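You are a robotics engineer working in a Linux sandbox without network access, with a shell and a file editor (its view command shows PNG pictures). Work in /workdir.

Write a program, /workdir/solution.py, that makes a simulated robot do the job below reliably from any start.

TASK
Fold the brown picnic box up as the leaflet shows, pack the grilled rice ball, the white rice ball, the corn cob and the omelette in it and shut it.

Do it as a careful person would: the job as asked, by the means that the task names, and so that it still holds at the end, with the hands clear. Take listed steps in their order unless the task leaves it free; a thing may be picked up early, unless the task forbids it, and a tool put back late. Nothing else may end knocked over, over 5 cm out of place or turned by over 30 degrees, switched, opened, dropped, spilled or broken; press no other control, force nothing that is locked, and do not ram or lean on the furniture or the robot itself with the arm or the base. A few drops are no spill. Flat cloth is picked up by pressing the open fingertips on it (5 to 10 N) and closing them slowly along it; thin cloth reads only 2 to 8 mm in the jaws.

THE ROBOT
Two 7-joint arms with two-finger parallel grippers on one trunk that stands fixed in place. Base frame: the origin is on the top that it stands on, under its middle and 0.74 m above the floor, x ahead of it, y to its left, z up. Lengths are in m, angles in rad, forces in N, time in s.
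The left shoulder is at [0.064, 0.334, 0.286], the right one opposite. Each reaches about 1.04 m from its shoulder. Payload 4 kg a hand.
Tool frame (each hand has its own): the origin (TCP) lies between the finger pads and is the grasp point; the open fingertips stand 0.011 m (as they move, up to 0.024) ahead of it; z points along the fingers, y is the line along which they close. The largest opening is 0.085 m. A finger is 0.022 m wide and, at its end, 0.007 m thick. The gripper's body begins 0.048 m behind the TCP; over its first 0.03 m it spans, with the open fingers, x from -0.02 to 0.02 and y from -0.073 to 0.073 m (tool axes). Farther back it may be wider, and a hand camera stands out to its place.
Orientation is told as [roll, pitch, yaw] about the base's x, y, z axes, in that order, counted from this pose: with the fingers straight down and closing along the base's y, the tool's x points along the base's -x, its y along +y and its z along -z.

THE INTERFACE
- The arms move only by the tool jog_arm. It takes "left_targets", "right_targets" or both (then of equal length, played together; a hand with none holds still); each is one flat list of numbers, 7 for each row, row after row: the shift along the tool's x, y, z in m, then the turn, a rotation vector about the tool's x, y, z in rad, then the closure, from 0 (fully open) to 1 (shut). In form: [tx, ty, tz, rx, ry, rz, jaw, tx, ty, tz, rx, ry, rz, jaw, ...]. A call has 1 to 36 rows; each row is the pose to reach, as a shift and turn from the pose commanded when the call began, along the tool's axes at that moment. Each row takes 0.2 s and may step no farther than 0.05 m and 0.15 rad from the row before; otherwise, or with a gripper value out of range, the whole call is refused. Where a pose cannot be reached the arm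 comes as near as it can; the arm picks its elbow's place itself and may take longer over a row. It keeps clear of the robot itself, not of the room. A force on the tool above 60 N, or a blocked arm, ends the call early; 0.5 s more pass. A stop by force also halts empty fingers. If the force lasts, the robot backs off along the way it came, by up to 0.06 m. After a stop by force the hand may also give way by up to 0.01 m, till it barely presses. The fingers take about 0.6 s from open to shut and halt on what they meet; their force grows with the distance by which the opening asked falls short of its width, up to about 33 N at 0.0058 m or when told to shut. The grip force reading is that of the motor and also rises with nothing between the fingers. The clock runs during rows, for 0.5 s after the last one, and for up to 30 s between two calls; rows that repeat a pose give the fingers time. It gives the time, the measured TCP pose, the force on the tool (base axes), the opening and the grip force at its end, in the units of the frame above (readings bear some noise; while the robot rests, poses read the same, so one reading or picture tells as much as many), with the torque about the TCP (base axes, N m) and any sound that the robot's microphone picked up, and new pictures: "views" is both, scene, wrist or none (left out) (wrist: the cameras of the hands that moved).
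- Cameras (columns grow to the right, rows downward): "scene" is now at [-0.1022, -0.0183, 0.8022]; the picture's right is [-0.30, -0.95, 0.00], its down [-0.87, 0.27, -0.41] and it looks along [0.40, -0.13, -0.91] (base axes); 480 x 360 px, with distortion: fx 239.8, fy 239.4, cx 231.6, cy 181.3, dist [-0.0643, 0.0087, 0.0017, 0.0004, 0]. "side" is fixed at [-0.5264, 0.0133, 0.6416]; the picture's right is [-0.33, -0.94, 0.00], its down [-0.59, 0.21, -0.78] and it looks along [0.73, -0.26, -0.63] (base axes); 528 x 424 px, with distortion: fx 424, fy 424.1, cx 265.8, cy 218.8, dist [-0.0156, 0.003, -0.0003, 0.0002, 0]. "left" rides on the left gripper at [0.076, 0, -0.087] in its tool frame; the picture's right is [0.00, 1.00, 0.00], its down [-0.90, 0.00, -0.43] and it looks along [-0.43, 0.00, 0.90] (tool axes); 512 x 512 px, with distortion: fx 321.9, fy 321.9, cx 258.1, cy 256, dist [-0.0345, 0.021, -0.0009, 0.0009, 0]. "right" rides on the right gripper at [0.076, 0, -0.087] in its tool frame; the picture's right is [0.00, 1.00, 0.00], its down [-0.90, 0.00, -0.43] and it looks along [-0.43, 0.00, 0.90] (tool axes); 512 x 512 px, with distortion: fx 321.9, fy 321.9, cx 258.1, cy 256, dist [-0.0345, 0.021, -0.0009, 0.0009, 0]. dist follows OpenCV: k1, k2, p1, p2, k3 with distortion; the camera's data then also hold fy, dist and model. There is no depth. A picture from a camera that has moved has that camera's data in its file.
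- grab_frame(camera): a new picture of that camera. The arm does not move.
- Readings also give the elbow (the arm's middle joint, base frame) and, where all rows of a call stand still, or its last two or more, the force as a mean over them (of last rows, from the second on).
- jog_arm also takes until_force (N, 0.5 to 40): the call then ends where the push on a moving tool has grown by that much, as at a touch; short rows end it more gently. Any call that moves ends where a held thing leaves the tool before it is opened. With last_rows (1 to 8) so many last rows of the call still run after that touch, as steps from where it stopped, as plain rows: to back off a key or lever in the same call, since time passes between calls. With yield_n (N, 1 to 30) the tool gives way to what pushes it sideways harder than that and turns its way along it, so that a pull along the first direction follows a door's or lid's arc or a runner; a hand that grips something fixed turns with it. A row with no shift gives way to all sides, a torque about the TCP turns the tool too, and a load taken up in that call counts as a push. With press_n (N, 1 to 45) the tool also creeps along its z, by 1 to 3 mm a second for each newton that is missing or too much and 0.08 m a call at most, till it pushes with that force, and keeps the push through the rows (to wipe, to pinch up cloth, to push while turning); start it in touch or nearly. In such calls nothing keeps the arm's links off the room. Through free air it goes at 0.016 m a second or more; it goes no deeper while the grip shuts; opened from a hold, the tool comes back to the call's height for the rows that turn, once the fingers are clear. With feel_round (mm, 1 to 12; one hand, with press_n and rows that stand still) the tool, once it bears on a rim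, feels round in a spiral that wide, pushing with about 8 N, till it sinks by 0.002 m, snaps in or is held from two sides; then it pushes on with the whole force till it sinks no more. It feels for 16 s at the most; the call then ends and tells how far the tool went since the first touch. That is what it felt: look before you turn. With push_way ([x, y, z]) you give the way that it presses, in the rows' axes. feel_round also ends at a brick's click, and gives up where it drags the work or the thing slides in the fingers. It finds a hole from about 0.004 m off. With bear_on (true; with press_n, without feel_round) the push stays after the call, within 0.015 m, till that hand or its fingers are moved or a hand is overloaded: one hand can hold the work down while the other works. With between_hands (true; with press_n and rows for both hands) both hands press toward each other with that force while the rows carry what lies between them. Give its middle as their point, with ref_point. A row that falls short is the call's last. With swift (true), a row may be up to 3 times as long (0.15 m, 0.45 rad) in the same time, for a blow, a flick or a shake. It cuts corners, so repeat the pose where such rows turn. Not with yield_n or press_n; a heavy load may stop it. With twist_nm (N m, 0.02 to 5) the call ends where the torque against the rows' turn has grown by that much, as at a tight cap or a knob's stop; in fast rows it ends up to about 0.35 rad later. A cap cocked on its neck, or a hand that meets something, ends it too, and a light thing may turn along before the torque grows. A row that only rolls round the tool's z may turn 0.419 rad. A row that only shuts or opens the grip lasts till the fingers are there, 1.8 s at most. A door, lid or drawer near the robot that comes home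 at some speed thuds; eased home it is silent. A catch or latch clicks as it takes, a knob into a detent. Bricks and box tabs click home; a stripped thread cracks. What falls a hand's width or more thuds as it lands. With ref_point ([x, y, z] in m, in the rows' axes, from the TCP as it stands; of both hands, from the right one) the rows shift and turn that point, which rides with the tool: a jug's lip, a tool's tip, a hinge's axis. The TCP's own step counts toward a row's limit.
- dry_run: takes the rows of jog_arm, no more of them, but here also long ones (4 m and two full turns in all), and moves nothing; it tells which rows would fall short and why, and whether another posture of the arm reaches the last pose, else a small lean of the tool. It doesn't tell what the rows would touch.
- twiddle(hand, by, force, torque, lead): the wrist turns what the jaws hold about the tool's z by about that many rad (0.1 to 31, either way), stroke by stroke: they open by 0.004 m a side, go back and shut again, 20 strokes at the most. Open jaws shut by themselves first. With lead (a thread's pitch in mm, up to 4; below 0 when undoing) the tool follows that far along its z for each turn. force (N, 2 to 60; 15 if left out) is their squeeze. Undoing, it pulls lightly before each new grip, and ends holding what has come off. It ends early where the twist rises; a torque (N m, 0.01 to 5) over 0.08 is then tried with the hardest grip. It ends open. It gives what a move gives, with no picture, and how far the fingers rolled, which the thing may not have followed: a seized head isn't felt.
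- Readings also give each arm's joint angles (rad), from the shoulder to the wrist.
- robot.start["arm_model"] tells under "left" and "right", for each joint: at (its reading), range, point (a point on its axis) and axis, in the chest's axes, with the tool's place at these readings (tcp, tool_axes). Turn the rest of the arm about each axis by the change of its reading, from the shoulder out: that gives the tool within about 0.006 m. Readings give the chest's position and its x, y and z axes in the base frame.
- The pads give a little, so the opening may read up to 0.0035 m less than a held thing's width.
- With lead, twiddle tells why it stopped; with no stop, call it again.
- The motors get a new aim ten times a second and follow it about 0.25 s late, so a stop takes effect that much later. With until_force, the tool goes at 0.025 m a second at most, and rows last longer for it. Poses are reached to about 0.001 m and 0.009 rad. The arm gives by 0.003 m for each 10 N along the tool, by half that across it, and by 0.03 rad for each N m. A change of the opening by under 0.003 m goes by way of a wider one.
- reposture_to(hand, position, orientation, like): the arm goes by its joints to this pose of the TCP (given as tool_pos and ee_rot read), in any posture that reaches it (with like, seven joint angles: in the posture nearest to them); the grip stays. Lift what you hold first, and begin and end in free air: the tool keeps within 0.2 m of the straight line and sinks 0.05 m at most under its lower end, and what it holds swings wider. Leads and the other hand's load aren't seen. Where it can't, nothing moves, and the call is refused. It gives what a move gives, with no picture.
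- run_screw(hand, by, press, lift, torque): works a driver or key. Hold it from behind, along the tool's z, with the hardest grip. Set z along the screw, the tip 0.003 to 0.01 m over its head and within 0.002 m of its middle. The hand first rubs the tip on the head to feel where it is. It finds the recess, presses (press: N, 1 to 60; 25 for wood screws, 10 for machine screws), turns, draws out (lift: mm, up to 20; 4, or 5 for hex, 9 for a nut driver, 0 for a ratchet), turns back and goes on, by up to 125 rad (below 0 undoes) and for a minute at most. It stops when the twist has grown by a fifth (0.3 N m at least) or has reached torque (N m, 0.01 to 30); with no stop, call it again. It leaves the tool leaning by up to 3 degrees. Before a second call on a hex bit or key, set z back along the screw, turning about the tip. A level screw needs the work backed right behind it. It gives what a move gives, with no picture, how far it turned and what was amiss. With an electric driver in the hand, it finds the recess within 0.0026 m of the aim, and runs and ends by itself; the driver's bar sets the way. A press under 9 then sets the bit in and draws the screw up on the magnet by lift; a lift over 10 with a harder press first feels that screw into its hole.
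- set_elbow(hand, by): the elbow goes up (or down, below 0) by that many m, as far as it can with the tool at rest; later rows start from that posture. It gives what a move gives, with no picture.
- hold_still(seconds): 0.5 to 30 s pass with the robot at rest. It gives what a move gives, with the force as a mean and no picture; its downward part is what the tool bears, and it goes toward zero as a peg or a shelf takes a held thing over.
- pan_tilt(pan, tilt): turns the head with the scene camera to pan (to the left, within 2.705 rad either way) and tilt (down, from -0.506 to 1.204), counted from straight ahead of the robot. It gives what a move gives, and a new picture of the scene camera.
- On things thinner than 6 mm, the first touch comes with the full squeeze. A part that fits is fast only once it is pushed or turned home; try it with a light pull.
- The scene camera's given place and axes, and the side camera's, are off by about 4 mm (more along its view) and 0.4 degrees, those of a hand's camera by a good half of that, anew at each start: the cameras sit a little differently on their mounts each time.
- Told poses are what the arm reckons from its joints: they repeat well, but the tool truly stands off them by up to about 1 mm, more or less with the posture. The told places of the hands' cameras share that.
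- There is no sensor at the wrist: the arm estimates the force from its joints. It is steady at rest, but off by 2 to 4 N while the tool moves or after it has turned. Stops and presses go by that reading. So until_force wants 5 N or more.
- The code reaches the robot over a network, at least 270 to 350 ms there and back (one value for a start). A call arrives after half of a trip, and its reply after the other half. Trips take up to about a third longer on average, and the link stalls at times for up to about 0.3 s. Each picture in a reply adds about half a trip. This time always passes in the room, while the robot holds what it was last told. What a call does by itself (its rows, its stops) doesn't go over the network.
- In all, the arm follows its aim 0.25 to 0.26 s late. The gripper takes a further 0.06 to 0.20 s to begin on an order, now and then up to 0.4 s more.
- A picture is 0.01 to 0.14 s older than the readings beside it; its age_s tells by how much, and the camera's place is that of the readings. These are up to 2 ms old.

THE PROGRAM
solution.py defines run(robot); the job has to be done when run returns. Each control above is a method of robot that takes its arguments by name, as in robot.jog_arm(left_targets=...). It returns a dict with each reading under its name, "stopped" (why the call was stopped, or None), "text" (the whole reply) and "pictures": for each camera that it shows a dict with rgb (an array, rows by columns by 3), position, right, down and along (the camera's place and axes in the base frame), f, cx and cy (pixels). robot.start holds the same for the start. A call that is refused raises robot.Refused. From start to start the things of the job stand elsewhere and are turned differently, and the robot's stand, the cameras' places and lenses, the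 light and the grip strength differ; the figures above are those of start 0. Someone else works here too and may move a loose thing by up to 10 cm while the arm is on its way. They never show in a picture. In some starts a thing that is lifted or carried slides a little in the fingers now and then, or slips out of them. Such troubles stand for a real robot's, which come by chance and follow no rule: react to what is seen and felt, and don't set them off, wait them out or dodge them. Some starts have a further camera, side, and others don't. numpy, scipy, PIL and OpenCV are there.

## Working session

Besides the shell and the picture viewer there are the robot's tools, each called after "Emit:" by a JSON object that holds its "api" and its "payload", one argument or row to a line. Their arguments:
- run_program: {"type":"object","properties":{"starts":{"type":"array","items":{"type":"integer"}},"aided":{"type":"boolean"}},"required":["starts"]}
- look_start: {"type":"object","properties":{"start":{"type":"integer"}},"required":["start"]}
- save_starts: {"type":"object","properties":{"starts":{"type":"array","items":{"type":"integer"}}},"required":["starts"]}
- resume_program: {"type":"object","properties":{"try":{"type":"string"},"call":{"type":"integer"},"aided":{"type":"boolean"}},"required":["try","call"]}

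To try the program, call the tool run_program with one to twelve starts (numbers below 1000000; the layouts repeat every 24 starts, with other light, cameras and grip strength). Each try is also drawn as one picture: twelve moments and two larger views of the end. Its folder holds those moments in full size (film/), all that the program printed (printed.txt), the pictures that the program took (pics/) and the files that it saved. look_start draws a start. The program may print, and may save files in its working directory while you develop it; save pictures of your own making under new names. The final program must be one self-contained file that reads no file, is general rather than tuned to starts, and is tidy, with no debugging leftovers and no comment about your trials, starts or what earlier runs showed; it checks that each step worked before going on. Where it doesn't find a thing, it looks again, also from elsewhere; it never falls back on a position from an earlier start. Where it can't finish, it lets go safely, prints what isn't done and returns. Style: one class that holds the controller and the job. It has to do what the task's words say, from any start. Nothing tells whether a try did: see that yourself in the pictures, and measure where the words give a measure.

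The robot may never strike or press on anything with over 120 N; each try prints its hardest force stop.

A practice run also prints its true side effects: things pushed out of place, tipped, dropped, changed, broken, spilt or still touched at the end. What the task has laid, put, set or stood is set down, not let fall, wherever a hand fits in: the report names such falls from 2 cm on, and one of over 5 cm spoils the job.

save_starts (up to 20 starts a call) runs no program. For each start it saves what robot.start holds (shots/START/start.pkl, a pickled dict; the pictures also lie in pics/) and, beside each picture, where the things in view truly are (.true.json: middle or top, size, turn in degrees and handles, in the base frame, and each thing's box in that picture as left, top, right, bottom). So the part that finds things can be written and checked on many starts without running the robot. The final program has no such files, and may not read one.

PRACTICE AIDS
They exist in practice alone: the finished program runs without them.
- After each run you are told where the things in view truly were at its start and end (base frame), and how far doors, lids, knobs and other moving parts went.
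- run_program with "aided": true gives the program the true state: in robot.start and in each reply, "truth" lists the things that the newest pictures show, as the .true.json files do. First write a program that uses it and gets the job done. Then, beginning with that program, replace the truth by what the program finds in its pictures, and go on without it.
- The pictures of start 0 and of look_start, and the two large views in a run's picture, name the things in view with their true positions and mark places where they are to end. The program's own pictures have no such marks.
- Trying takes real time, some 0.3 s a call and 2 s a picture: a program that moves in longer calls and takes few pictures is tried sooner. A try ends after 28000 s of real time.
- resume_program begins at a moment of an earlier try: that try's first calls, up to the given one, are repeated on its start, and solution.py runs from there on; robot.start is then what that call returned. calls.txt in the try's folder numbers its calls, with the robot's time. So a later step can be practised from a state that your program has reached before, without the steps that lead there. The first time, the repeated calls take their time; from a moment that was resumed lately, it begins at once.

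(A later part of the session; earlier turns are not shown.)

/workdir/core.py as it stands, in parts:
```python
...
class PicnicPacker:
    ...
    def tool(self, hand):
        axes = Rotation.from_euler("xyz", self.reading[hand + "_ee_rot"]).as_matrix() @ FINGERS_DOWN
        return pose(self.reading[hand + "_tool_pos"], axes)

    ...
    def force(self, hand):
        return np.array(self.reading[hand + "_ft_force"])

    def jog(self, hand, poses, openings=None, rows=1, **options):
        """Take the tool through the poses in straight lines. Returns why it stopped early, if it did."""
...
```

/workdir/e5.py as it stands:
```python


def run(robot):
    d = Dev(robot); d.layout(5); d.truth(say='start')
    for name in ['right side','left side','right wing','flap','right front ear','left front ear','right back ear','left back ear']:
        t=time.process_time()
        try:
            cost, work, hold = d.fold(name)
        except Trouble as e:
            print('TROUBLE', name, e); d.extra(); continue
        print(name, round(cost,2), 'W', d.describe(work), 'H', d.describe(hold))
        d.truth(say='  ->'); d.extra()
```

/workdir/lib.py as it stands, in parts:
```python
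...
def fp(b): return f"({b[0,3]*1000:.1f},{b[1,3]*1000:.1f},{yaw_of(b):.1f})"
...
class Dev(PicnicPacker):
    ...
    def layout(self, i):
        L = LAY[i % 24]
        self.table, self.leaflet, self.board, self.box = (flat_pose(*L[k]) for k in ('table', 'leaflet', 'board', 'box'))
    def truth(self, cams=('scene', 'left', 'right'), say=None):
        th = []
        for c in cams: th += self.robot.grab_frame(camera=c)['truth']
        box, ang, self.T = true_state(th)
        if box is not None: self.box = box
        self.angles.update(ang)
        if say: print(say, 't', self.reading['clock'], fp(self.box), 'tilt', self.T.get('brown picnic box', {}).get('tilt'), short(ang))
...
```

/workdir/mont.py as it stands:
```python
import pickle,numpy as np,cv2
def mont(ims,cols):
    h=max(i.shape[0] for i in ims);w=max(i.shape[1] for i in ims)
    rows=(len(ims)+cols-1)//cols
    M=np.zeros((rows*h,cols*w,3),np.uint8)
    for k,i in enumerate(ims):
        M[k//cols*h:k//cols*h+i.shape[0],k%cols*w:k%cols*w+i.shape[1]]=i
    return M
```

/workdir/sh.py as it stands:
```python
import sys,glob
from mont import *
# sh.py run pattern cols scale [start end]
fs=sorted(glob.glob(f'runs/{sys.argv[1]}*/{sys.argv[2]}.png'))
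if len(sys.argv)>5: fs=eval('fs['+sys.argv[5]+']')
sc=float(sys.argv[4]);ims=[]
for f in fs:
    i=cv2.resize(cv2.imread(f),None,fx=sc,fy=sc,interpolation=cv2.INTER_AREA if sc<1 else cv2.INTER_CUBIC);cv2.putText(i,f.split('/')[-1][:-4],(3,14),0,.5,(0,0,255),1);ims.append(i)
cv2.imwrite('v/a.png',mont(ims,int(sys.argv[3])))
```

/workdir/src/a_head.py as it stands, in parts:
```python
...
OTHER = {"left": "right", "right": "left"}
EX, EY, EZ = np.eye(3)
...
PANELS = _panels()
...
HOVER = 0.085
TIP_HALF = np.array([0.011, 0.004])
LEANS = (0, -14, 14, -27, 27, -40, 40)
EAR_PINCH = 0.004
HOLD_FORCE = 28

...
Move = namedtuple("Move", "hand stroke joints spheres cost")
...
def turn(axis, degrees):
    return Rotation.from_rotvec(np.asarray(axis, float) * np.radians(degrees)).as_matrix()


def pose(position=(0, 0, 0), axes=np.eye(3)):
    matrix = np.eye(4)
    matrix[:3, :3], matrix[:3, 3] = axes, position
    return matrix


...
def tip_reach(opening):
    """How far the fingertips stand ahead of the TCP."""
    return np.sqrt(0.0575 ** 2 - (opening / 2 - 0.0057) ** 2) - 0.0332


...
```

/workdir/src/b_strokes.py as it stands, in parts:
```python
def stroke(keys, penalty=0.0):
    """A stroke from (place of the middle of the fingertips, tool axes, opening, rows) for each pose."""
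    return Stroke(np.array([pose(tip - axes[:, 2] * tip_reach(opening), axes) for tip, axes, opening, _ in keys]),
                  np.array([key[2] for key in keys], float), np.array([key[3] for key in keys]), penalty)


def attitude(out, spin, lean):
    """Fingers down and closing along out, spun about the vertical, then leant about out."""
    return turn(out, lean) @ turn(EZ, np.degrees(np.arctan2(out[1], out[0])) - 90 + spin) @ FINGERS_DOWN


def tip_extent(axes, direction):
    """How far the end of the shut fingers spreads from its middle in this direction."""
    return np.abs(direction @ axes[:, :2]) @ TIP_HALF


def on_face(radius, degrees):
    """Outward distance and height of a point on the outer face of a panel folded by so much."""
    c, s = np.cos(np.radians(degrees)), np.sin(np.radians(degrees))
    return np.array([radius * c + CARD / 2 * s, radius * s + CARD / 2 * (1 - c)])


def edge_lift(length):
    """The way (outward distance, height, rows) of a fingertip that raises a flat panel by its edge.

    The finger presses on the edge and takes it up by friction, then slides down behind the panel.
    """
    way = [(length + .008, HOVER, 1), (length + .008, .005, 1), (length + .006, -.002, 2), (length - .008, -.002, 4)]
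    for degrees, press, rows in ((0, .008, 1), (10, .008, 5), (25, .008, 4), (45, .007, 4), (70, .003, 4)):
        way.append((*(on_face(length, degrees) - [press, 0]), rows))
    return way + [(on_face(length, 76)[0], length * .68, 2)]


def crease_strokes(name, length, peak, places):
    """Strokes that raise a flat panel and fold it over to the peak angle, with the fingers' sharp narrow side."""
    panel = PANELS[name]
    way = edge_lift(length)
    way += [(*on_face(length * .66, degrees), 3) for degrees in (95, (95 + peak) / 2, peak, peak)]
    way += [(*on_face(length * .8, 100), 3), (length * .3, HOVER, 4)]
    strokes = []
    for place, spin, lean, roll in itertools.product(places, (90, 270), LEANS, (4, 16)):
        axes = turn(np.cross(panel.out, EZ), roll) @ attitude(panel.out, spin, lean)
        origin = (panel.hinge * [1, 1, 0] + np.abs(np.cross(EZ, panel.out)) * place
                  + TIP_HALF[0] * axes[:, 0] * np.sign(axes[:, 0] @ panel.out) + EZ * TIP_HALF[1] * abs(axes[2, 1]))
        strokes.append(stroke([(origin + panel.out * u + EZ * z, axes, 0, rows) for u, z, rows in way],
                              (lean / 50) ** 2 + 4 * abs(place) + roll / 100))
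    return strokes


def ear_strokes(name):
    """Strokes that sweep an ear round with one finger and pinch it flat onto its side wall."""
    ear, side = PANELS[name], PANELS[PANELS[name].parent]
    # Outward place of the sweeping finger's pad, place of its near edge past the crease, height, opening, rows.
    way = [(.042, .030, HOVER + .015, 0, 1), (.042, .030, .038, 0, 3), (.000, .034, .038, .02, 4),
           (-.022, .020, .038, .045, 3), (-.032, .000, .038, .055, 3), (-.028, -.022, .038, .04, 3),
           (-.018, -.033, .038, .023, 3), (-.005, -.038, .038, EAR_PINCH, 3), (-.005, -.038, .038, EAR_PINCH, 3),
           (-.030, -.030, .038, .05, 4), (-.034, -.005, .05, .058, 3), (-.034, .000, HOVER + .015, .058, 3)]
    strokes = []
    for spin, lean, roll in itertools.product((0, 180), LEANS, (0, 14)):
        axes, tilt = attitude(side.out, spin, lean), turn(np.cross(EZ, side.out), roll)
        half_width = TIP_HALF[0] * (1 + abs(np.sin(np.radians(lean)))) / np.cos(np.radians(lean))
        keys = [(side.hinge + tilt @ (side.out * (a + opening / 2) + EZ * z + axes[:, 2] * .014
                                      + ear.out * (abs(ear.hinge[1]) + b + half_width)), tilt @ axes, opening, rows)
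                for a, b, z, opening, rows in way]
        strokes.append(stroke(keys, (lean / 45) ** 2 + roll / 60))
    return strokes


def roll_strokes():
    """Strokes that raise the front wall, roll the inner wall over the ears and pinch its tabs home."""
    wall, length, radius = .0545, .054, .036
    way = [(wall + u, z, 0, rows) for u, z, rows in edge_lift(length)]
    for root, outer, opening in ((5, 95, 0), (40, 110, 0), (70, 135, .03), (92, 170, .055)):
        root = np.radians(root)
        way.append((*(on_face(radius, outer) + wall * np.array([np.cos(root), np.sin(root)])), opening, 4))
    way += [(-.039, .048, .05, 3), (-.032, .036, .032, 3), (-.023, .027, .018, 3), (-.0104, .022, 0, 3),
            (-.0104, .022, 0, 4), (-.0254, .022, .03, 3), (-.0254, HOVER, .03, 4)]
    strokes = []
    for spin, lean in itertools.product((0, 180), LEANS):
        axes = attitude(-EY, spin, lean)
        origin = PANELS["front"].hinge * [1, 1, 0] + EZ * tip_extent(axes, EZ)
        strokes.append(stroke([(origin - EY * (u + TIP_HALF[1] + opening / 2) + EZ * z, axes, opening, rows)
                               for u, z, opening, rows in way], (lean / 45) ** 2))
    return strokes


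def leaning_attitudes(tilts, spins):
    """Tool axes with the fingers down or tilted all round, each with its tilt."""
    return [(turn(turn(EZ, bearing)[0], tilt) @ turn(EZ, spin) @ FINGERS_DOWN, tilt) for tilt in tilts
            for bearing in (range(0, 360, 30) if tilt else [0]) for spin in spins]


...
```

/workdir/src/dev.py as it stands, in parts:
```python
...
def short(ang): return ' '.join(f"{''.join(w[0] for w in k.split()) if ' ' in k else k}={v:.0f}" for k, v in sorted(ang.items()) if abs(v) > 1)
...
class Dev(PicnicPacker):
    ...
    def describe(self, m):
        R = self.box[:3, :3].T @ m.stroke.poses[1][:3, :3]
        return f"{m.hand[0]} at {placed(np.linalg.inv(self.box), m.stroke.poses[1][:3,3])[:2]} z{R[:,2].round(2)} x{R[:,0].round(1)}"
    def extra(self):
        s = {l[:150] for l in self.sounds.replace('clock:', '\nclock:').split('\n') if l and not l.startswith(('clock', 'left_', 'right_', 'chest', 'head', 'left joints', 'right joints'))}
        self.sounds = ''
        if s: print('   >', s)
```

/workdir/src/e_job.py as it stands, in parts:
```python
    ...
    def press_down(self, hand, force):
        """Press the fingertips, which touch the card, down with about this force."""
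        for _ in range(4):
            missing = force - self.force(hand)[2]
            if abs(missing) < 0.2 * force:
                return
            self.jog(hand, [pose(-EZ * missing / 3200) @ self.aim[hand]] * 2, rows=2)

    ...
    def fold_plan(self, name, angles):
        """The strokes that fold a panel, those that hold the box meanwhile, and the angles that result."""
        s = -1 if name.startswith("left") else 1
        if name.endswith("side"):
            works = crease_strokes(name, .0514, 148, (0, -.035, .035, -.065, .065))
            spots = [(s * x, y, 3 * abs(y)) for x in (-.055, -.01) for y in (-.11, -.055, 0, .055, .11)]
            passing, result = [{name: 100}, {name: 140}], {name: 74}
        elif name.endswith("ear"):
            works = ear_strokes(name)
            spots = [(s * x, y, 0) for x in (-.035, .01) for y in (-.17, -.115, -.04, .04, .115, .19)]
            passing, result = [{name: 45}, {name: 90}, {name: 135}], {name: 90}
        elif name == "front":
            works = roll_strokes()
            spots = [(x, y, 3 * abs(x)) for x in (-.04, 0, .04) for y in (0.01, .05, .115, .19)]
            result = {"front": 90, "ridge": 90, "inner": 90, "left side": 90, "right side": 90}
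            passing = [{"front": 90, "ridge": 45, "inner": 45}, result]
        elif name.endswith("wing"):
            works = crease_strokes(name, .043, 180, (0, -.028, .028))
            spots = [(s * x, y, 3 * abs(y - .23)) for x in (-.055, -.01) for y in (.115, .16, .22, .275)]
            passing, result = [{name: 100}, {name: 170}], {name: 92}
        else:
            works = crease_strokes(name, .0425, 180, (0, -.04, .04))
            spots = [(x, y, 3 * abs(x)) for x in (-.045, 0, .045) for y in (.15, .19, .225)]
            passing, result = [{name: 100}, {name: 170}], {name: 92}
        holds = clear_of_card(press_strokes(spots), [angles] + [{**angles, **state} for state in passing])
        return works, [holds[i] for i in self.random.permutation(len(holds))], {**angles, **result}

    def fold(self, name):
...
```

Emit:
{"api": "run_program", "payload": {
  "starts": [5],
  "aided": true
}}

```text
start 5: the program ran to its end; ended at 261 s after 116 calls; force stops 0; side effects: picnic is still touched; picture: runs/014_start5/film.png
truly, at the start (base frame, m): brown picnic box middle [0.32, -0.366, 0.002], turned 67.0 degrees; grilled rice ball middle [0.591, -0.538, 0.025], turned 5.0 degrees; brown picnic box inside top [0.318, -0.365, 0.003], turned 67.0 degrees; white rice ball middle [0.662, -0.392, 0.025], turned -33.0 degrees; corn cob middle [0.626, -0.469, 0.026], turned -25.0 degrees; omelette middle [0.693, -0.322, 0.023], turned -19.0 degrees; leaflet middle [0.484, -0.069, 0.133], turned -47.0 degrees; brown picnic box inner wall middle [0.476, -0.431, 0.002], turned to -0.0 degrees (shut 90.0, open 0.0); brown picnic box wall top middle [0.45, -0.42, 0.002], turned to -0.0 degrees (shut 90.0, open 0.0); brown picnic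 box left front ear middle [0.38, -0.513, 0.002], turned to -0.0 degrees (shut 90.0, open 0.0); brown picnic box front wall middle [0.423, -0.409, 0.002], turned to -0.0 degrees (shut 90.0, open 0.0); pale serving board middle [0.642, -0.433, 0.006], turned -25.0 degrees; brown picnic box left side middle [0.276, -0.469, 0.002], turned to 0.0 degrees (shut 90.0, open 0.0); brown picnic box right front ear middle [0.467, -0.306, 0.002], turned to -0.0 degrees (shut 90.0, open 0.0); brown picnic box right side middle [0.363, -0.262, 0.002], turned to 0.0 degrees (shut 90.0, open 0.0); brown picnic box left back ear middle [0.173, -0.426, 0.002], turned to 0.0 degrees (shut 90.0, open 0.0)
truly, at the end (base frame, m): brown picnic box middle [0.321, -0.367, 0.002], turned 70.0 degrees; grilled rice ball middle [0.591, -0.538, 0.025], turned 5.0 degrees; brown picnic box inside top [0.32, -0.366, 0.003], turned 70.0 degrees; white rice ball middle [0.662, -0.392, 0.025], turned -33.0 degrees; corn cob middle [0.626, -0.469, 0.026], turned -25.0 degrees; omelette middle [0.693, -0.322, 0.023], turned -19.0 degrees; brown picnic box right side middle [0.36, -0.262, 0.002], turned to 0.2 degrees (shut 90.0, open 0.0); brown picnic box front wall middle [0.427, -0.406, 0.002], turned to 0.0 degrees (shut 90.0, open 0.0); brown picnic box left back ear middle [0.178, -0.432, 0.011], turned to 0.0 degrees (shut 90.0, open 0.0); brown picnic box right front ear middle [0.466, -0.301, 0.002], turned to 0.1 degrees (shut 90.0, open 0.0); brown picnic box wall top middle [0.454, -0.416, 0.002], turned to 0.4 degrees (shut 90.0, open 0.0); brown picnic box back wall middle [0.216, -0.328, 0.002], turned to 0.0 degrees (shut 90.0, open 0.0); brown picnic box inner wall middle [0.481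, -0.426, 0.002], turned to 0.1 degrees (shut 90.0, open 0.0); brown picnic box left side middle [0.283, -0.471, 0.011], turned to 20.8 degrees (shut 90.0, open 0.0); brown picnic box left lid wing middle [0.077, -0.386, 0.002], turned to 0.3 degrees (shut 90.0, open 0.0); brown picnic box right back ear middle [0.255, -0.223, 0.002], turned to 0.1 degrees (shut 90.0, open 0.0)
truly, parts that move: brown picnic box inner wall turns from 90 (shut) to 0 (open) degrees: -0 at the start, -0 to 0.1 on the way, 0.1 at the end; brown picnic box wall top turns from 90 (shut) to 0 (open) degrees: -0 at the start, -0 to 0.4 on the way, 0.4 at the end; brown picnic box left front ear turns from 90 (shut) to 0 (open) degrees: -0 at the start, -0 to -0 on the way, -0 at the end; brown picnic box front wall turns from 90 (shut) to 0 (open) degrees: -0 at the start, -0.1 to 0.1 on the way, 0 at the end; brown picnic box left side turns from 90 (shut) to 0 (open) degrees: 0 at the start, 0 to 20.9 on the way, 20.8 at the end; brown picnic box right front ear turns from 90 (shut) to 0 (open) degrees: -0 at the start, -0 to 0.1 on the way, 0.1 at the end; brown picnic box right side turns from 90 (shut) to 0 (open) degrees: 0 at the start, 0 to 0.2 on the way, 0.2 at the end; brown picnic box left back ear turns from 90 (shut) to 0 (open) degrees: 0 at the start, 0 to 0.1 on the way, 0 at the end
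start t 0.0 (319.6,-365.9,67.3) tilt 0 
right side 0.55 W l at [ 0.155 -0.   ] z[ 0.07 -0.   -1.  ] x[ 1.  -0.   0.1] H r at [-0.059 -0.006] z[ 0.15  0.27 -0.95] x[-0.   1.   0.3]
  -> t 42.3 (319.7,-366.0,67.4) tilt 0 
left side 0.29 W r at [-0.155 -0.006] z[-0.07  0.24 -0.97] x[-1.   0.   0.1] H l at [0.062 0.   ] z[-0.31 -0.   -0.95] x[ 0.7  0.7 -0.2]
  -> t 75.6 (321.7,-367.1,67.3) tilt 0 ls=21
right wing 1.04 W l at [0.142 0.198] z[ 0.07  0.24 -0.97] x[ 1.  -0.   0.1] H r at [-0.062  0.103] z[ 0.27  0.47 -0.84] x[-1.   0.1 -0.3]
  -> t 103.8 (318.3,-361.3,70.3) tilt 0 ls=21
flap 1.07 W l at [0.049 0.361] z[-0.45  0.06 -0.89] x[ 0.  -1.  -0.1] H r at [0.005 0.139] z[-0.27  0.47 -0.84] x[-1.  -0.1  0.3]
  -> t 138.1 (319.1,-361.9,69.7) tilt 0 flap=19 ls=21
right front ear 0.21 W r at [ 0.129 -0.124] z[ 0.  0. -1.] x[-0. -1.  0.] H l at [0.018 0.115] z[-0.31  0.   -0.95] x[-1.   0.   0.3]
  -> t 172.4 (319.3,-363.3,69.9) tilt 0 
left front ear 0.12 W r at [-0.129 -0.125] z[ 0.  0. -1.] x[ 0. -1.  0.] H l at [0.035 0.04 ] z[ 0.  0. -1.] x[-0.  1.  0.]
  -> t 206.3 (320.3,-365.5,69.9) tilt 0 ls=21
right back ear 0.08 W l at [0.128 0.124] z[ 0.  0. -1.] x[-0.  1.  0.] H r at [-0.035 -0.115] z[ 0.  0. -1.] x[ 0. -1.  0.]
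  -> t 231.4 (320.3,-365.1,69.9) tilt 0 ls=21
left back ear 0.81 W r at [-0.129  0.127] z[ 0.    0.45 -0.89] x[-0.  -0.9 -0.5] H l at [ 0.042 -0.04 ] z[-0.31  0.   -0.95] x[ 0.  1. -0.]
  -> t 259.4 (321.2,-367.2,69.8) tilt 0 ls=21
```

```bash
cd /workdir && cat > e6.py <<'EOF'


def run(robot):
    d = Dev(robot); d.layout(5); d.truth()
    h='left'
    axes=turn(EY,-4)@attitude(EX,90,0)
    if (d.box[:3,:3]@axes)[:,0]@d.tool(h)[:3,0]<0: axes=turn(EY,-4)@attitude(EX,270,0)
    corner=turn(EY,-4)@(-EX*.011)
    def P(u,z): return d.box@pose(np.array([.0866+u,0,z])-corner-axes[:,2]*.024,axes)
    L=.0514
    way=[(L+.008,.005,1),(L+.006,-.002,2),(L-.008,-.002,4)]+[(*(on_face(L,a)-[.008,0]),3) for a in (0,4,8,12,16,20,30,40,50,60)]
    for u,z,rows in way:
        d.jog(h,[P(u,z)],0,rows)
        T=np.linalg.inv(d.box)@d.tool(h); c=(T[:3,3]+T[:3,2]*.024-T[:3,0]*.011*np.sign(T[0,0])-[.0866,0,0])*1000; F=d.box[:3,:3].T@d.force(h)
        d.angles={}; d.truth(('left',))
        if 'right side' not in d.angles: d.truth(('right','scene'))
        a=d.angles.get('right side',-9)
        print('cmd %.1f %.1f corner %.1f %.1f roll %.1f F'%(u*1000,z*1000,c[0],c[2],np.degrees(np.arcsin(T[0,2]))),F.round(1),'ang',a,(on_face(L,a)*1000).round(1),fp(d.box))
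EOF
./mk e6.py; sed -n 8,18p runs/014*/calls.txt
```

```text
8 18.7 s reposture_to
9 25.4 s reposture_to
10 25.7 s grab_frame
11 27.5 s jog_arm
12 29.1 s jog_arm
13 30.8 s jog_arm
14 38.9 s jog_arm
15 42.3 s jog_arm
16 42.7 s grab_frame
17 43.3 s grab_frame
18 43.9 s grab_frame
```

Emit:
{"api": "resume_program", "payload": {
  "try": "014_start5",
  "call": 13,
  "aided": true
}}

```text
start 5: the program ran to its end; ended at 58 s after 29 calls; force stops 0; side effects: picnic is still touched; picture: runs/015_start5/film.png
truly, at the start (base frame, m): brown picnic box middle [0.32, -0.366, 0.002], turned 67.0 degrees; grilled rice ball middle [0.591, -0.538, 0.025], turned 5.0 degrees; brown picnic box inside top [0.318, -0.365, 0.003], turned 67.0 degrees; white rice ball middle [0.662, -0.392, 0.025], turned -33.0 degrees; corn cob middle [0.626, -0.469, 0.026], turned -25.0 degrees; omelette middle [0.693, -0.322, 0.023], turned -19.0 degrees; leaflet middle [0.484, -0.069, 0.133], turned -47.0 degrees; brown picnic box inner wall middle [0.476, -0.431, 0.002], turned to -0.0 degrees (shut 90.0, open 0.0); brown picnic box wall top middle [0.45, -0.42, 0.002], turned to -0.0 degrees (shut 90.0, open 0.0); brown picnic box left front ear middle [0.38, -0.513, 0.002], turned to -0.0 degrees (shut 90.0, open 0.0); brown picnic box front wall middle [0.423, -0.409, 0.002], turned to -0.0 degrees (shut 90.0, open 0.0); pale serving board middle [0.642, -0.433, 0.006], turned -25.0 degrees; brown picnic box left side middle [0.276, -0.469, 0.002], turned to 0.0 degrees (shut 90.0, open 0.0); brown picnic box right front ear middle [0.467, -0.306, 0.002], turned to -0.0 degrees (shut 90.0, open 0.0); brown picnic box right side middle [0.363, -0.262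, 0.002], turned to 0.0 degrees (shut 90.0, open 0.0); brown picnic box left back ear middle [0.173, -0.426, 0.002], turned to 0.0 degrees (shut 90.0, open 0.0)
truly, at the end (base frame, m): brown picnic box middle [0.32, -0.367, 0.002], turned 67.0 degrees; grilled rice ball middle [0.591, -0.538, 0.025], turned 5.0 degrees; brown picnic box inside top [0.318, -0.366, 0.003], turned 67.0 degrees; white rice ball middle [0.662, -0.392, 0.025], turned -33.0 degrees; corn cob middle [0.626, -0.469, 0.026], turned -25.0 degrees; omelette middle [0.693, -0.322, 0.023], turned -19.0 degrees; brown picnic box left side middle [0.277, -0.47, 0.002], turned to 0.1 degrees (shut 90.0, open 0.0); brown picnic box right side middle [0.363, -0.263, 0.002], turned to 0.0 degrees (shut 90.0, open 0.0); brown picnic box left front ear middle [0.38, -0.513, 0.002], turned to 0.0 degrees (shut 90.0, open 0.0); brown picnic box front wall middle [0.423, -0.41, 0.002], turned to 0.0 degrees (shut 90.0, open 0.0); brown picnic box right back ear middle [0.26, -0.22, 0.002], turned to 0.0 degrees (shut 90.0, open 0.0); brown picnic box right front ear middle [0.467, -0.306, 0.002], turned to -0.0 degrees (shut 90.0, open 0.0); brown picnic box left back ear middle [0.173, -0.427, 0.002], turned to 0.1 degrees (shut 90.0, open 0.0); brown picnic box back wall middle [0.216, -0.323, 0.002], turned to 0.1 degrees (shut 90.0, open 0.0); brown picnic box wall top middle [0.45, -0.421, 0.002], turned to -0.0 degrees (shut 90.0, open 0.0); brown picnic box inner wall middle [0.476, -0.432, 0.002], turned to -0.0 degrees (shut 90.0, open 0.0)
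truly, parts that move: brown picnic box inner wall turns from 90 (shut) to 0 (open) degrees: -0 at the start, -0 to -0 on the way, -0 at the end; brown picnic box wall top turns from 90 (shut) to 0 (open) degrees: -0 at the start, -0 to -0 on the way, -0 at the end; brown picnic box left front ear turns from 90 (shut) to 0 (open) degrees: -0 at the start, -0 to -0 on the way, 0 at the end; brown picnic box front wall turns from 90 (shut) to 0 (open) degrees: -0 at the start, -0 to -0 on the way, 0 at the end; brown picnic box left side turns from 90 (shut) to 0 (open) degrees: 0 at the start, 0 to 0.1 on the way, 0.1 at the end; brown picnic box right front ear turns from 90 (shut) to 0 (open) degrees: -0 at the start, -0 to -0 on the way, -0 at the end; brown picnic box right side turns from 90 (shut) to 0 (open) degrees: 0 at the start, 0 to 13.2 on the way, 0 at the end; brown picnic box left back ear turns from 90 (shut) to 0 (open) degrees: 0 at the start, 0 to 0.1 on the way, 0.1 at the end
cmd 59.4 5.0 corner 59.3 5.0 roll 4.1 F [ 2.1 -4.2  1.7] ang 0.0 [51.4  0. ] (319.7,-365.9,67.3)
cmd 57.4 -2.0 corner 57.7 0.1 roll 4.0 F [ 5.1 -5.4  2.8] ang 0.0 [51.4  0. ] (319.8,-365.9,67.3)
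cmd 43.4 -2.0 corner 50.6 -0.0 roll 4.9 F [13.1 -0.6  6.6] ang -0.0 [51.4  0. ] (319.8,-365.9,67.3)
cmd 43.4 0.0 corner 50.5 -0.1 roll 4.9 F [11.4 -4.8  2.6] ang 0.0 [51.4  0. ] (319.8,-366.0,67.3)
cmd 43.4 3.6 corner 50.4 0.7 roll 5.0 F [10.1 -5.  -0.5] ang 0.8 [51.4  0.7] (319.8,-366.1,67.3)
cmd 43.1 7.2 corner 50.1 4.6 roll 5.0 F [ 9.2 -8.2 -1. ] ang 5.0 [51.3  4.5] (319.7,-366.1,67.3)
cmd 42.6 10.7 corner 49.6 7.7 roll 5.0 F [ 9.4 -9.3 -3.8] ang 8.5 [51.1  7.6] (319.7,-366.1,67.3)
cmd 41.8 14.2 corner 49.2 10.0 roll 5.2 F [10.7 -5.6 -2.4] ang 11.2 [50.7 10. ] (319.7,-366.3,67.3)
cmd 40.8 17.7 corner 48.6 13.2 roll 5.2 F [11.3 -5.9 -1.4] ang 13.2 [50.4 11.8] (319.6,-366.5,67.4)
cmd 37.3 25.9 corner 36.9 25.6 roll 4.2 F [ 2.4 -4.4 -0.8] ang 0.0 [51.4  0. ] (319.7,-366.5,67.4)
cmd 32.4 33.4 corner 31.6 33.3 roll 4.2 F [ 2.2 -4.2  0. ] ang 0.0 [51.4  0. ] (319.7,-366.5,67.4)
cmd 26.3 39.9 corner 25.9 40.3 roll 4.2 F [ 0.5 -5.1 -1.4] ang 0.0 [51.4  0. ] (319.7,-366.5,67.4)
cmd 19.1 45.3 corner 18.4 45.1 roll 4.2 F [ 2.4 -7.1  1.4] ang 0.0 [51.4  0. ] (319.7,-366.5,67.4)
```

```bash
cd /workdir
python3 - <<'EOF'
p='/workdir/src/b_strokes.py'; s=open(p).read()
a=s.index('def edge_lift'); b=s.index('def crease_strokes')
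s=s[:a]+'''def edge_lift(length):
    """The way (outward distance, height, rows) of a fingertip that raises a flat panel by its edge.

    The finger presses on the edge and takes it half way up by friction, then takes it again lower down.
    """
    def along_arc(*keys):
        return [(*(on_face(length, degrees) - [press, drop]), rows) for degrees, press, drop, rows in keys]

    return ([(length + .008, HOVER, 1), (length + .008, .005, 1), (length + .006, -.002, 2)]
            + along_arc((0, .017, .002, 4), (0, .017, 0, 1), (20, .017, 0, 6), (45, .016, .002, 5))
            + [(length + .004, .025, 3), (length + .006, .003, 3)]
            + along_arc((20, .010, .014, 3), (45, .009, .014, 4), (70, .004, .015, 4)))


'''+s[b:]
open(p,'w').write(s)
p='/workdir/src/a_head.py'; s=open(p).read()
s=s.replace("HOLD_FORCE = 28","HOLD_FORCE = 38"); open(p,'w').write(s)
p='/workdir/src/e_job.py'; s=open(p).read()
s=s.replace("0.2 * force","0.12 * force").replace("missing / 3200","missing / 2900").replace("3 * abs(y - .23)","8 * abs(y - .23)"); open(p,'w').write(s)
EOF
./mk e5.py
```

```text
(no output)
```

Emit:
{"api": "run_program", "payload": {
  "starts": [5],
  "aided": true
}}

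```text
start 5: the program ran to its end; ended at 257 s after 116 calls; force stops 0; side effects: picnic lid is still touched; picture: runs/016_start5/film.png
truly, at the start (base frame, m): brown picnic box middle [0.32, -0.366, 0.002], turned 67.0 degrees; grilled rice ball middle [0.591, -0.538, 0.025], turned 5.0 degrees; brown picnic box inside top [0.318, -0.365, 0.003], turned 67.0 degrees; white rice ball middle [0.662, -0.392, 0.025], turned -33.0 degrees; corn cob middle [0.626, -0.469, 0.026], turned -25.0 degrees; omelette middle [0.693, -0.322, 0.023], turned -19.0 degrees; leaflet middle [0.484, -0.069, 0.133], turned -47.0 degrees; brown picnic box inner wall middle [0.476, -0.431, 0.002], turned to -0.0 degrees (shut 90.0, open 0.0); brown picnic box wall top middle [0.45, -0.42, 0.002], turned to -0.0 degrees (shut 90.0, open 0.0); brown picnic box left front ear middle [0.38, -0.513, 0.002], turned to -0.0 degrees (shut 90.0, open 0.0); brown picnic box front wall middle [0.423, -0.409, 0.002], turned to -0.0 degrees (shut 90.0, open 0.0); pale serving board middle [0.642, -0.433, 0.006], turned -25.0 degrees; brown picnic box left side middle [0.276, -0.469, 0.002], turned to 0.0 degrees (shut 90.0, open 0.0); brown picnic box right front ear middle [0.467, -0.306, 0.002], turned to -0.0 degrees (shut 90.0, open 0.0); brown picnic box right side middle [0.363, -0.262, 0.002], turned to 0.0 degrees (shut 90.0, open 0.0); brown picnic box left back ear middle [0.173, -0.426, 0.002], turned to 0.0 degrees (shut 90.0, open 0.0)
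truly, at the end (base frame, m): brown picnic box middle [0.322, -0.381, 0.002], turned 65.0 degrees; grilled rice ball middle [0.591, -0.538, 0.025], turned 5.0 degrees; brown picnic box inside top [0.321, -0.38, 0.003], turned 65.0 degrees; white rice ball middle [0.662, -0.392, 0.025], turned -33.0 degrees; corn cob middle [0.626, -0.469, 0.026], turned -25.0 degrees; omelette middle [0.693, -0.322, 0.023], turned -19.0 degrees; brown picnic box lid middle [0.124, -0.287, 0.001], turned to 0.2 degrees (shut 90.0, open 0.0); brown picnic box right lid wing middle [0.157, -0.21, 0.021], turned to 85.2 degrees (shut 90.0, open 0.0); brown picnic box left back ear middle [0.218, -0.408, 0.036], turned to 90.7 degrees (shut 90.0, open 0.0); brown picnic box back wall middle [0.221, -0.333, 0.002], turned to -0.2 degrees (shut 90.0, open 0.0); brown picnic box right back ear middle [0.278, -0.281, 0.037], turned to 90.1 degrees (shut 90.0, open 0.0); brown picnic box left side middle [0.281, -0.468, 0.025], turned to 67.7 degrees (shut 90.0, open 0.0); brown picnic box lid flap middle [0.038, -0.246, 0.017], turned to 46.7 degrees (shut 90.0, open 0.0); brown picnic box left lid wing middle [0.078, -0.377, 0.002], turned to 0.7 degrees (shut 90.0, open 0.0); brown picnic box right side middle [0.364, -0.293, 0.025], turned to 65.8 degrees (shut 90.0, open 0.0); brown picnic box left front ear middle [0.368, -0.479, 0.036], turned to 89.7 degrees (shut 90.0, open 0.0)
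truly, parts that move: brown picnic box inner wall turns from 90 (shut) to 0 (open) degrees: -0 at the start, -0 to -0 on the way, -0 at the end; brown picnic box wall top turns from 90 (shut) to 0 (open) degrees: -0 at the start, -0 to 0.6 on the way, 0.6 at the end; brown picnic box left front ear turns from 90 (shut) to 0 (open) degrees: -0 at the start, -1 to 90 on the way, 89.7 at the end; brown picnic box front wall turns from 90 (shut) to 0 (open) degrees: -0 at the start, -0 to 0.3 on the way, 0 at the end; brown picnic box left side turns from 90 (shut) to 0 (open) degrees: 0 at the start, 0 to 68.5 on the way, 67.7 at the end; brown picnic box right front ear turns from 90 (shut) to 0 (open) degrees: -0 at the start, -1.1 to 89 on the way, 88.8 at the end; brown picnic box right side turns from 90 (shut) to 0 (open) degrees: 0 at the start, 0 to 68.3 on the way, 65.8 at the end; brown picnic box left back ear turns from 90 (shut) to 0 (open) degrees: 0 at the start, -1 to 90.7 on the way, 90.7 at the end
start t 0.0 (319.6,-365.9,67.3) tilt 0 
right side 0.55 W l at [ 0.155 -0.   ] z[ 0.07 -0.   -1.  ] x[ 1.  -0.   0.1] H r at [-0.059 -0.006] z[ 0.15  0.27 -0.95] x[-0.   1.   0.3]
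  -> t 42.2 (319.9,-368.3,67.0) tilt 0 rbe=-1 rfe=-1 rs=68
left side 0.29 W r at [-0.156 -0.006] z[-0.07  0.24 -0.97] x[-1.   0.   0.1] H l at [0.061 0.004] z[-0.27 -0.15 -0.95] x[ 1.  -0.  -0.3]
  -> t 77.1 (327.6,-368.6,66.4) tilt 0 ls=68 rbe=-1 rs=68
right wing 1.38 W l at [0.143 0.223] z[ 0.07  0.24 -0.97] x[ 1.  -0.   0.1] H r at [-0.054  0.144] z[ 0.    0.54 -0.84] x[-0.7 -0.6 -0.4]
  -> t 111.3 (323.1,-364.8,68.6) tilt 0 ls=68 rs=68 rw=85
flap 0.92 W l at [0.048 0.361] z[-0.45  0.06 -0.89] x[ 0.  -1.  -0.1] H r at [0.005 0.139] z[-0.27  0.47 -0.84] x[-0.1 -0.9 -0.5]
  -> t 144.2 (317.9,-377.7,64.1) tilt 0 flap=47 ls=68 rs=68 rw=85
right front ear 0.18 W r at [ 0.127 -0.124] z[ 0.  0. -1.] x[ 0. -1.  0.] H l at [0.014 0.118] z[-0.27 -0.16 -0.95] x[ 0.7 -0.7 -0.1]
  -> t 172.5 (319.4,-380.3,63.7) tilt 0 rfe=89 rs=64 rw=85
left front ear 0.11 W r at [-0.13  -0.125] z[ 0.  0. -1.] x[ 0. -1.  0.] H l at [0.033 0.114] z[ 0.  0. -1.] x[ 0.7 -0.7  0. ]
  -> t 202.6 (320.0,-381.1,63.7) tilt 0 lfe=90 ls=66 rs=64 rw=85
right back ear 0.06 W l at [0.128 0.124] z[ 0.  0. -1.] x[ 0. -1.  0.] H r at [-0.035 -0.116] z[ 0.  0. -1.] x[ 0. -1.  0.]
  -> t 226.7 (320.1,-380.8,63.7) tilt 0 lfe=90 ls=66 rbe=90 rfe=89 rs=66 rw=85
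left back ear 0.8 W r at [-0.128  0.127] z[ 0.    0.45 -0.89] x[-0.  -0.9 -0.5] H l at [0.039 0.183] z[-0.15  0.27 -0.95] x[ 0.7 -0.7 -0.3]
  -> t 254.9 (322.3,-381.0,64.5) tilt 0 flap=47 lbe=91 lfe=90 ls=68 rbe=90 rs=66 rw=85
```

```bash
cd /workdir; ls runs/016_start5/pics | tail -6; python3 sh.py 016 'pics/*' 3 1 '-3:'
```

```text
138_scene.json
138_scene.png
139_left.json
139_left.png
140_right.json
140_right.png
```

View /workdir/v/a.png

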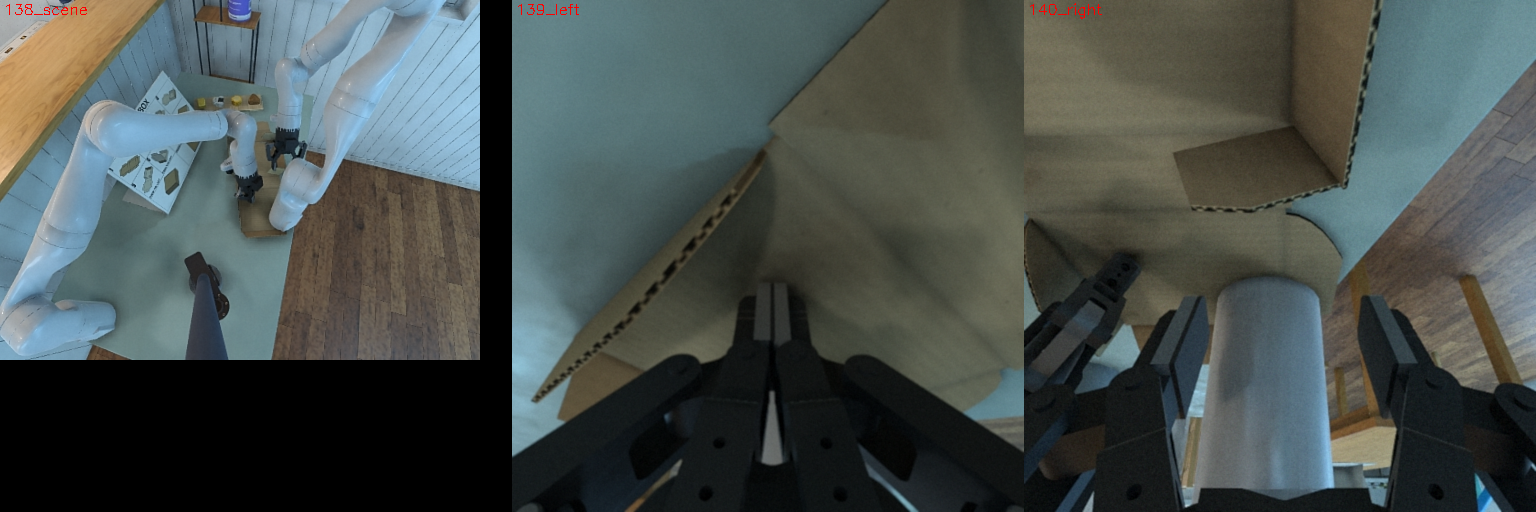

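```bash
cd /workdir && python3 - <<'EOF'
p='/workdir/src/b_strokes.py'; s=open(p).read()
a=s.index('def crease_strokes'); b=s.index('def ear_strokes')
s=s[:a]+'''def crease_way(length, peak):
    """The way of a fingertip that raises a flat panel and folds it over to the peak angle."""
    over = [(*on_face(length * .66, degrees), 3) for degrees in (95, (95 + peak) / 2, peak, peak)]
    return edge_lift(length) + over + [(*on_face(length * .8, peak - 50), 3), (length * .3, HOVER, 4)]


def front_way():
    """The way of a fingertip that raises first the inner wall and then, by the ridge, the front wall."""
    inner = edge_lift(.054) + [(.003, .032, 3), (.005, .012, 2)]
    return ([(u + .0545, z, rows) for u, z, rows in inner] + edge_lift(.056)[2:]
            + [(*on_face(.036, 102), 4), (.035, .03, 3), (.05, HOVER, 3)])


def crease_strokes(name, way, places):
    """Strokes that take the sharp, narrow side of the shut fingers along a way across a crease."""
    panel = PANELS[name]
    strokes = []
    for place, spin, lean, roll in itertools.product(places, (90, 270), LEANS, (4, 16)):
        axes = turn(np.cross(panel.out, EZ), roll) @ attitude(panel.out, spin, lean)
        origin = (panel.hinge * [1, 1, 0] + np.abs(np.cross(EZ, panel.out)) * place
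                  + TIP_HALF[0] * axes[:, 0] * np.sign(axes[:, 0] @ panel.out) + EZ * TIP_HALF[1] * abs(axes[2, 1]))
        strokes.append(stroke([(origin + panel.out * u + EZ * z, axes, 0, rows) for u, z, rows in way],
                              (lean / 50) ** 2 + 4 * abs(place) + roll / 100))
    return strokes


'''+s[b:]
a=s.index('def roll_strokes'); b=s.index('def leaning_att')
s=s[:a]+'''def roll_strokes():
    """Strokes that sweep the inner wall over the ears with one finger and pinch its tabs home."""
    # Outward place of the sweeping finger's pad, height, opening, rows.
    way = [(.075, .115, .02, 1), (.06, .075, .02, 2), (0, .078, .04, 5), (-.028, .068, .06, 3), (-.036, .05, .06, 3),
           (-.034, .036, .042, 3), (-.025, .026, .026, 3), (-.0034, .022, 0, 4), (-.0034, .022, 0, 5),
           (-.0184, .022, .03, 4), (-.0184, HOVER, .03, 4)]
    strokes = []
    for spin, lean in itertools.product((0, 180), LEANS):
        axes = attitude(-EY, spin, lean)
        origin = PANELS["front"].hinge * [1, 1, 0] + EZ * tip_extent(axes, EZ)
        strokes.append(stroke([(origin - EY * (u + opening / 2) + EZ * z, axes, opening, rows)
                               for u, z, opening, rows in way], (lean / 45) ** 2))
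    return strokes


'''+s[b:]
open(p,'w').write(s)
p='/workdir/src/e_job.py'; s=open(p).read()
s=s.replace("crease_strokes(name, .0514, 148,","crease_strokes(name, crease_way(.0514, 155),").replace("crease_strokes(name, .043, 180,","crease_strokes(name, crease_way(.043, 180),").replace("crease_strokes(name, .0425, 180,","crease_strokes(name, crease_way(.0425, 180),")
s=s.replace('''        elif name == "front":
''','''        elif name == "front":
            works = crease_strokes(name, front_way(), (0,))
            spots = [(x, y, 6 * abs(x)) for x in (-.03, 0, .03) for y in (0.01, .05, .115, .19)]
            passing, result = [{"front": 100, "ridge": 30, "inner": 30}], {"front": 50, "ridge": 20, "inner": 20}
        elif name == "inner":
''')
open(p,'w').write(s)
p='/workdir/src/dev.py'; s=open(p).read()
s+='''    stepwise = False
    def play(self, move, first=1, last=None, shift=np.eye(4)):
        n = len(move.stroke.poses)
        if not self.stepwise or n < 4: return super().play(move, first, last, shift)
        for k in range(first, last or n):
            super().play(move, k, k + 1, shift)
            h = move.hand; ang = dict(self.angles); self.truth(('scene', h, OTHER[h]))
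            T = np.linalg.inv(self.box) @ self.tool(h); w = self.reading[h + '_gripper_width']
            print(k, ((T[:3, 3] + T[:3, 2] * tip_reach(min(w, .085))) * 1000).round(0), 'F', (self.box[:3, :3].T @ self.force(h)).round(0), 'w %.1f' % (w * 1000),
                  fp(self.box), short({a: v for a, v in self.angles.items() if abs(v - ang.get(a, 0)) > 1.5}))
    def resume_hold(self, hand):
        self.hold = Move(hand, None, None, None, 0)
'''
open(p,'w').write(s)
EOF
cat > e6.py <<'EOF'


def run(robot):
    d = Dev(robot); d.layout(5); d.truth(say='start'); d.resume_hold('left'); d.stepwise=True
    for name in ['front','inner']:
        cost, work, hold = d.fold(name)
        print(name, round(cost,2), 'W', d.describe(work), 'H', d.describe(hold))
        d.truth(say='  ->'); d.extra()
EOF
./mk e6.py
```

```text
(no output)
```

Emit:
{"api": "resume_program", "payload": {
  "try": "016_start5",
  "call": 116,
  "aided": true
}}

```text
start 5: the program ran to its end; ended at 414 s after 175 calls; force stops 0; side effects: picnic back is still touched; picture: runs/017_start5/film.png
truly, at the start (base frame, m): brown picnic box middle [0.32, -0.366, 0.002], turned 67.0 degrees; grilled rice ball middle [0.591, -0.538, 0.025], turned 5.0 degrees; brown picnic box inside top [0.318, -0.365, 0.003], turned 67.0 degrees; white rice ball middle [0.662, -0.392, 0.025], turned -33.0 degrees; corn cob middle [0.626, -0.469, 0.026], turned -25.0 degrees; omelette middle [0.693, -0.322, 0.023], turned -19.0 degrees; leaflet middle [0.484, -0.069, 0.133], turned -47.0 degrees; brown picnic box inner wall middle [0.476, -0.431, 0.002], turned to -0.0 degrees (shut 90.0, open 0.0); brown picnic box wall top middle [0.45, -0.42, 0.002], turned to -0.0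 degrees (shut 90.0, open 0.0); brown picnic box left front ear middle [0.38, -0.513, 0.002], turned to -0.0 degrees (shut 90.0, open 0.0); brown picnic box front wall middle [0.423, -0.409, 0.002], turned to -0.0 degrees (shut 90.0, open 0.0); pale serving board middle [0.642, -0.433, 0.006], turned -25.0 degrees; brown picnic box left side middle [0.276, -0.469, 0.002], turned to 0.0 degrees (shut 90.0, open 0.0); brown picnic box right front ear middle [0.467, -0.306, 0.002], turned to -0.0 degrees (shut 90.0, open 0.0); brown picnic box right side middle [0.363, -0.262, 0.002], turned to 0.0 degrees (shut 90.0, open 0.0); brown picnic box left back ear middle [0.173, -0.426, 0.002], turned to 0.0 degrees (shut 90.0, open 0.0)
truly, at the end (base frame, m): brown picnic box middle [0.322, -0.388, 0.001], turned 65.0 degrees; grilled rice ball middle [0.591, -0.538, 0.025], turned 5.0 degrees; brown picnic box inside top [0.32, -0.387, 0.003], turned 65.0 degrees; white rice ball middle [0.662, -0.392, 0.025], turned -33.0 degrees; corn cob middle [0.626, -0.469, 0.026], turned -25.0 degrees; omelette middle [0.693, -0.322, 0.023], turned -19.0 degrees; brown picnic box back wall middle [0.22, -0.34, 0.001], turned to 0.1 degrees (shut 90.0, open 0.0); brown picnic box right back ear middle [0.277, -0.288, 0.036], turned to 90.0 degrees (shut 90.0, open 0.0); brown picnic box left back ear middle [0.217, -0.416, 0.036], turned to 90.5 degrees (shut 90.0, open 0.0); brown picnic box right front ear middle [0.428, -0.36, 0.037], turned to 88.6 degrees (shut 90.0, open 0.0); brown picnic box left front ear middle [0.368, -0.486, 0.036], turned to 89.6 degrees (shut 90.0, open 0.0); brown picnic box inner wall middle [0.455, -0.451, 0.027], turned to 81.5 degrees (shut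 90.0, open 0.0); brown picnic box lid middle [0.123, -0.294, 0.002], turned to 0.0 degrees (shut 90.0, open 0.0); brown picnic box front wall middle [0.423, -0.436, 0.002], turned to -0.0 degrees (shut 90.0, open 0.0); brown picnic box wall top middle [0.449, -0.448, 0.002], turned to 2.4 degrees (shut 90.0, open 0.0); brown picnic box right lid wing middle [0.156, -0.217, 0.021], turned to 85.0 degrees (shut 90.0, open 0.0)
truly, parts that move: brown picnic box inner wall turns from 90 (shut) to 0 (open) degrees: -0 at the start, -0 to 154.8 on the way, 81.5 at the end; brown picnic box wall top turns from 90 (shut) to 0 (open) degrees: -0 at the start, -0.4 to 14.4 on the way, 2.4 at the end; brown picnic box left front ear turns from 90 (shut) to 0 (open) degrees: -0 at the start, -1 to 90 on the way, 89.6 at the end; brown picnic box front wall turns from 90 (shut) to 0 (open) degrees: -0 at the start, -0.6 to 6.5 on the way, -0 at the end; brown picnic box left side turns from 90 (shut) to 0 (open) degrees: 0 at the start, 0 to 68.5 on the way, 67.7 at the end; brown picnic box right front ear turns from 90 (shut) to 0 (open) degrees: -0 at the start, -1.1 to 89 on the way, 88.6 at the end; brown picnic box right side turns from 90 (shut) to 0 (open) degrees: 0 at the start, 0 to 68.3 on the way, 65.7 at the end; brown picnic box left back ear turns from 90 (shut) to 0 (open) degrees: 0 at the start, -1 to 90.7 on the way, 90.5 at the end
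 4. -199.    9.] F [  4. -13.   5.] w 0.0 (319.5,-384.6,64.9) inner=29
10 [   4. -185.   28.] F [ 3. -8.  3.] w 0.0 (319.5,-384.6,64.9) front=2 inner=43 ridge=11
11 [   4. -170.   39.] F [ 3. -6.  3.] w 0.0 (319.7,-384.8,64.8) front=6 inner=54 ridge=14
12 [   5. -156.   34.] F [ 4. -7.  4.] w 0.0 (319.6,-384.8,64.8) inner=74
13 [   4. -157.   14.] F [ 3. -6.  5.] w 0.0 (319.5,-384.8,64.8) inner=81 ridge=12
14 [   4. -166.   12.] F [ 1. -8. 27.] w 0.0 (319.5,-385.0,64.9) inner=83
15 [   4. -155.   13.] F [  1. -26.  24.] w 0.0 (319.5,-385.0,64.9) inner=97
16 [   4. -155.   13.] F [  1. -29.  16.] w 0.0 (319.3,-385.0,65.0) inner=155 ridge=12
17 [   5. -134.   21.] F [ 4. -6.  2.] w 0.0 (319.5,-385.0,64.9) inner=136 ridge=7
18 [   5. -122.   39.] F [ 3. -6.  3.] w 0.0 (319.5,-385.0,64.9) front=2 inner=127
19 [   4. -157.   26.] F [ 3. -4.  2.] w 0.0 (319.5,-385.0,64.9) inner=88 ridge=3
20 [   4. -163.   12.] F [ 3. -5. 18.] w 0.0 (319.5,-385.0,64.9) 
21 [   4. -156.   13.] F [  3. -23.   5.] w 0.0 (319.3,-385.0,65.0) inner=127 ridge=10
22 [   4. -130.   27.] F [ 4. -4.  2.] w 0.0 (319.3,-385.0,65.0) inner=132 ridge=6
23 [   5. -114.   40.] F [ 3. -5.  4.] w 0.0 (319.5,-385.0,64.9) inner=125
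24 [  5. -92.  39.] F [ 4. -4.  2.] w 0.0 (319.5,-385.2,65.0) inner=85 ridge=3
25 [   5. -133.   31.] F [ 4. -4.  2.] w 0.0 (319.5,-385.3,64.9) 
26 [   6. -148.   87.] F [ 3. -3.  1.] w 0.0 (319.5,-385.4,64.9) inner=82
front 0.19 W r at [ 0.004 -0.213] z[-0.   -0.07 -1.  ] x[-0.  -1.   0.1] H l at [0.012 0.111] z[-0.27  0.16 -0.95] x[ 0.7 -0.7 -0.3]
  -> t 357.7 (319.5,-385.4,64.9) tilt 0 inner=82 lbe=90 lfe=90 ridge=2 rbe=90 rfe=89 rw=85
1 [   3. -154.   75.] F [ 2. -4.  1.] w 20.1 (321.3,-386.2,64.8) 
2 [   3. -104.   78.] F [ 3. -3.  0.] w 40.1 (321.5,-386.7,64.8) 
3 [  4. -86.  68.] F [ 2. -3.  2.] w 59.5 (321.5,-387.0,64.7) 
4 [  4. -78.  50.] F [ 3. -1.  2.] w 59.5 (321.6,-387.3,64.7) 
5 [  4. -71.  36.] F [ 2. -3.  3.] w 42.2 (321.6,-387.5,64.8) 
6 [  4. -71.  26.] F [ 2. -2.  1.] w 26.5 (321.6,-387.7,64.8) 
7 [  4. -80.  22.] F [ 2. -1.  2.] w 0.0 (321.6,-387.7,64.8) 
8 [  4. -80.  22.] F [ 2. -1.  3.] w 0.0 (321.6,-387.9,64.7) 
9 [  5. -80.  22.] F [ 2. -2.  2.] w 29.9 (321.5,-387.9,64.7) 
10 [  5. -80.  86.] F [ 2. -2.  0.] w 29.9 (321.5,-388.0,64.7) 
inner 0.12 W r at [ 0.002 -0.154] z[ 0.  0. -1.] x[-1. -0.  0.] H l at [0.008 0.114] z[-0.27  0.15 -0.95] x[ 0.7 -0.7 -0.3]
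  -> t 410.5 (321.5,-388.0,64.7) tilt 0 inner=82 lbe=90 lfe=90 ridge=2 rbe=90 rfe=89 rw=85
```

```bash
cd /workdir
python3 - <<'EOF'
p='/workdir/src/b_strokes.py'; s=open(p).read()
a=s.index('def front_way'); b=s.index('def crease_strokes')
s=s[:a]+'''def front_way():
    """The way of a fingertip that raises the inner wall by its edge, and the front wall along with it."""
    way = [(u + .056, z, rows) for u, z, rows in edge_lift(.0525)[:-1]]
    for root, bend in ((14, 58), (35, 65), (65, 70), (95, 72)):
        way.append((*(on_face(.054, root) + on_face(.038, root + bend)), 4))
    return way + [(.03, .085, 4), (.045, .125, 3)]


'''+s[b:]
open(p,'w').write(s)
p='/workdir/src/dev.py'; s=open(p).read()
s=s.replace("for k in range(first, last or n):\n            super().play(move, k, k + 1, shift)","if n > 12: super().play(move, first, 8, shift); first = 8\n        for k in range(first, last or n):\n            super().play(move, k, k + 1, shift)")
open(p,'w').write(s)
EOF
./mk e6.py
```

```text
(no output)
```

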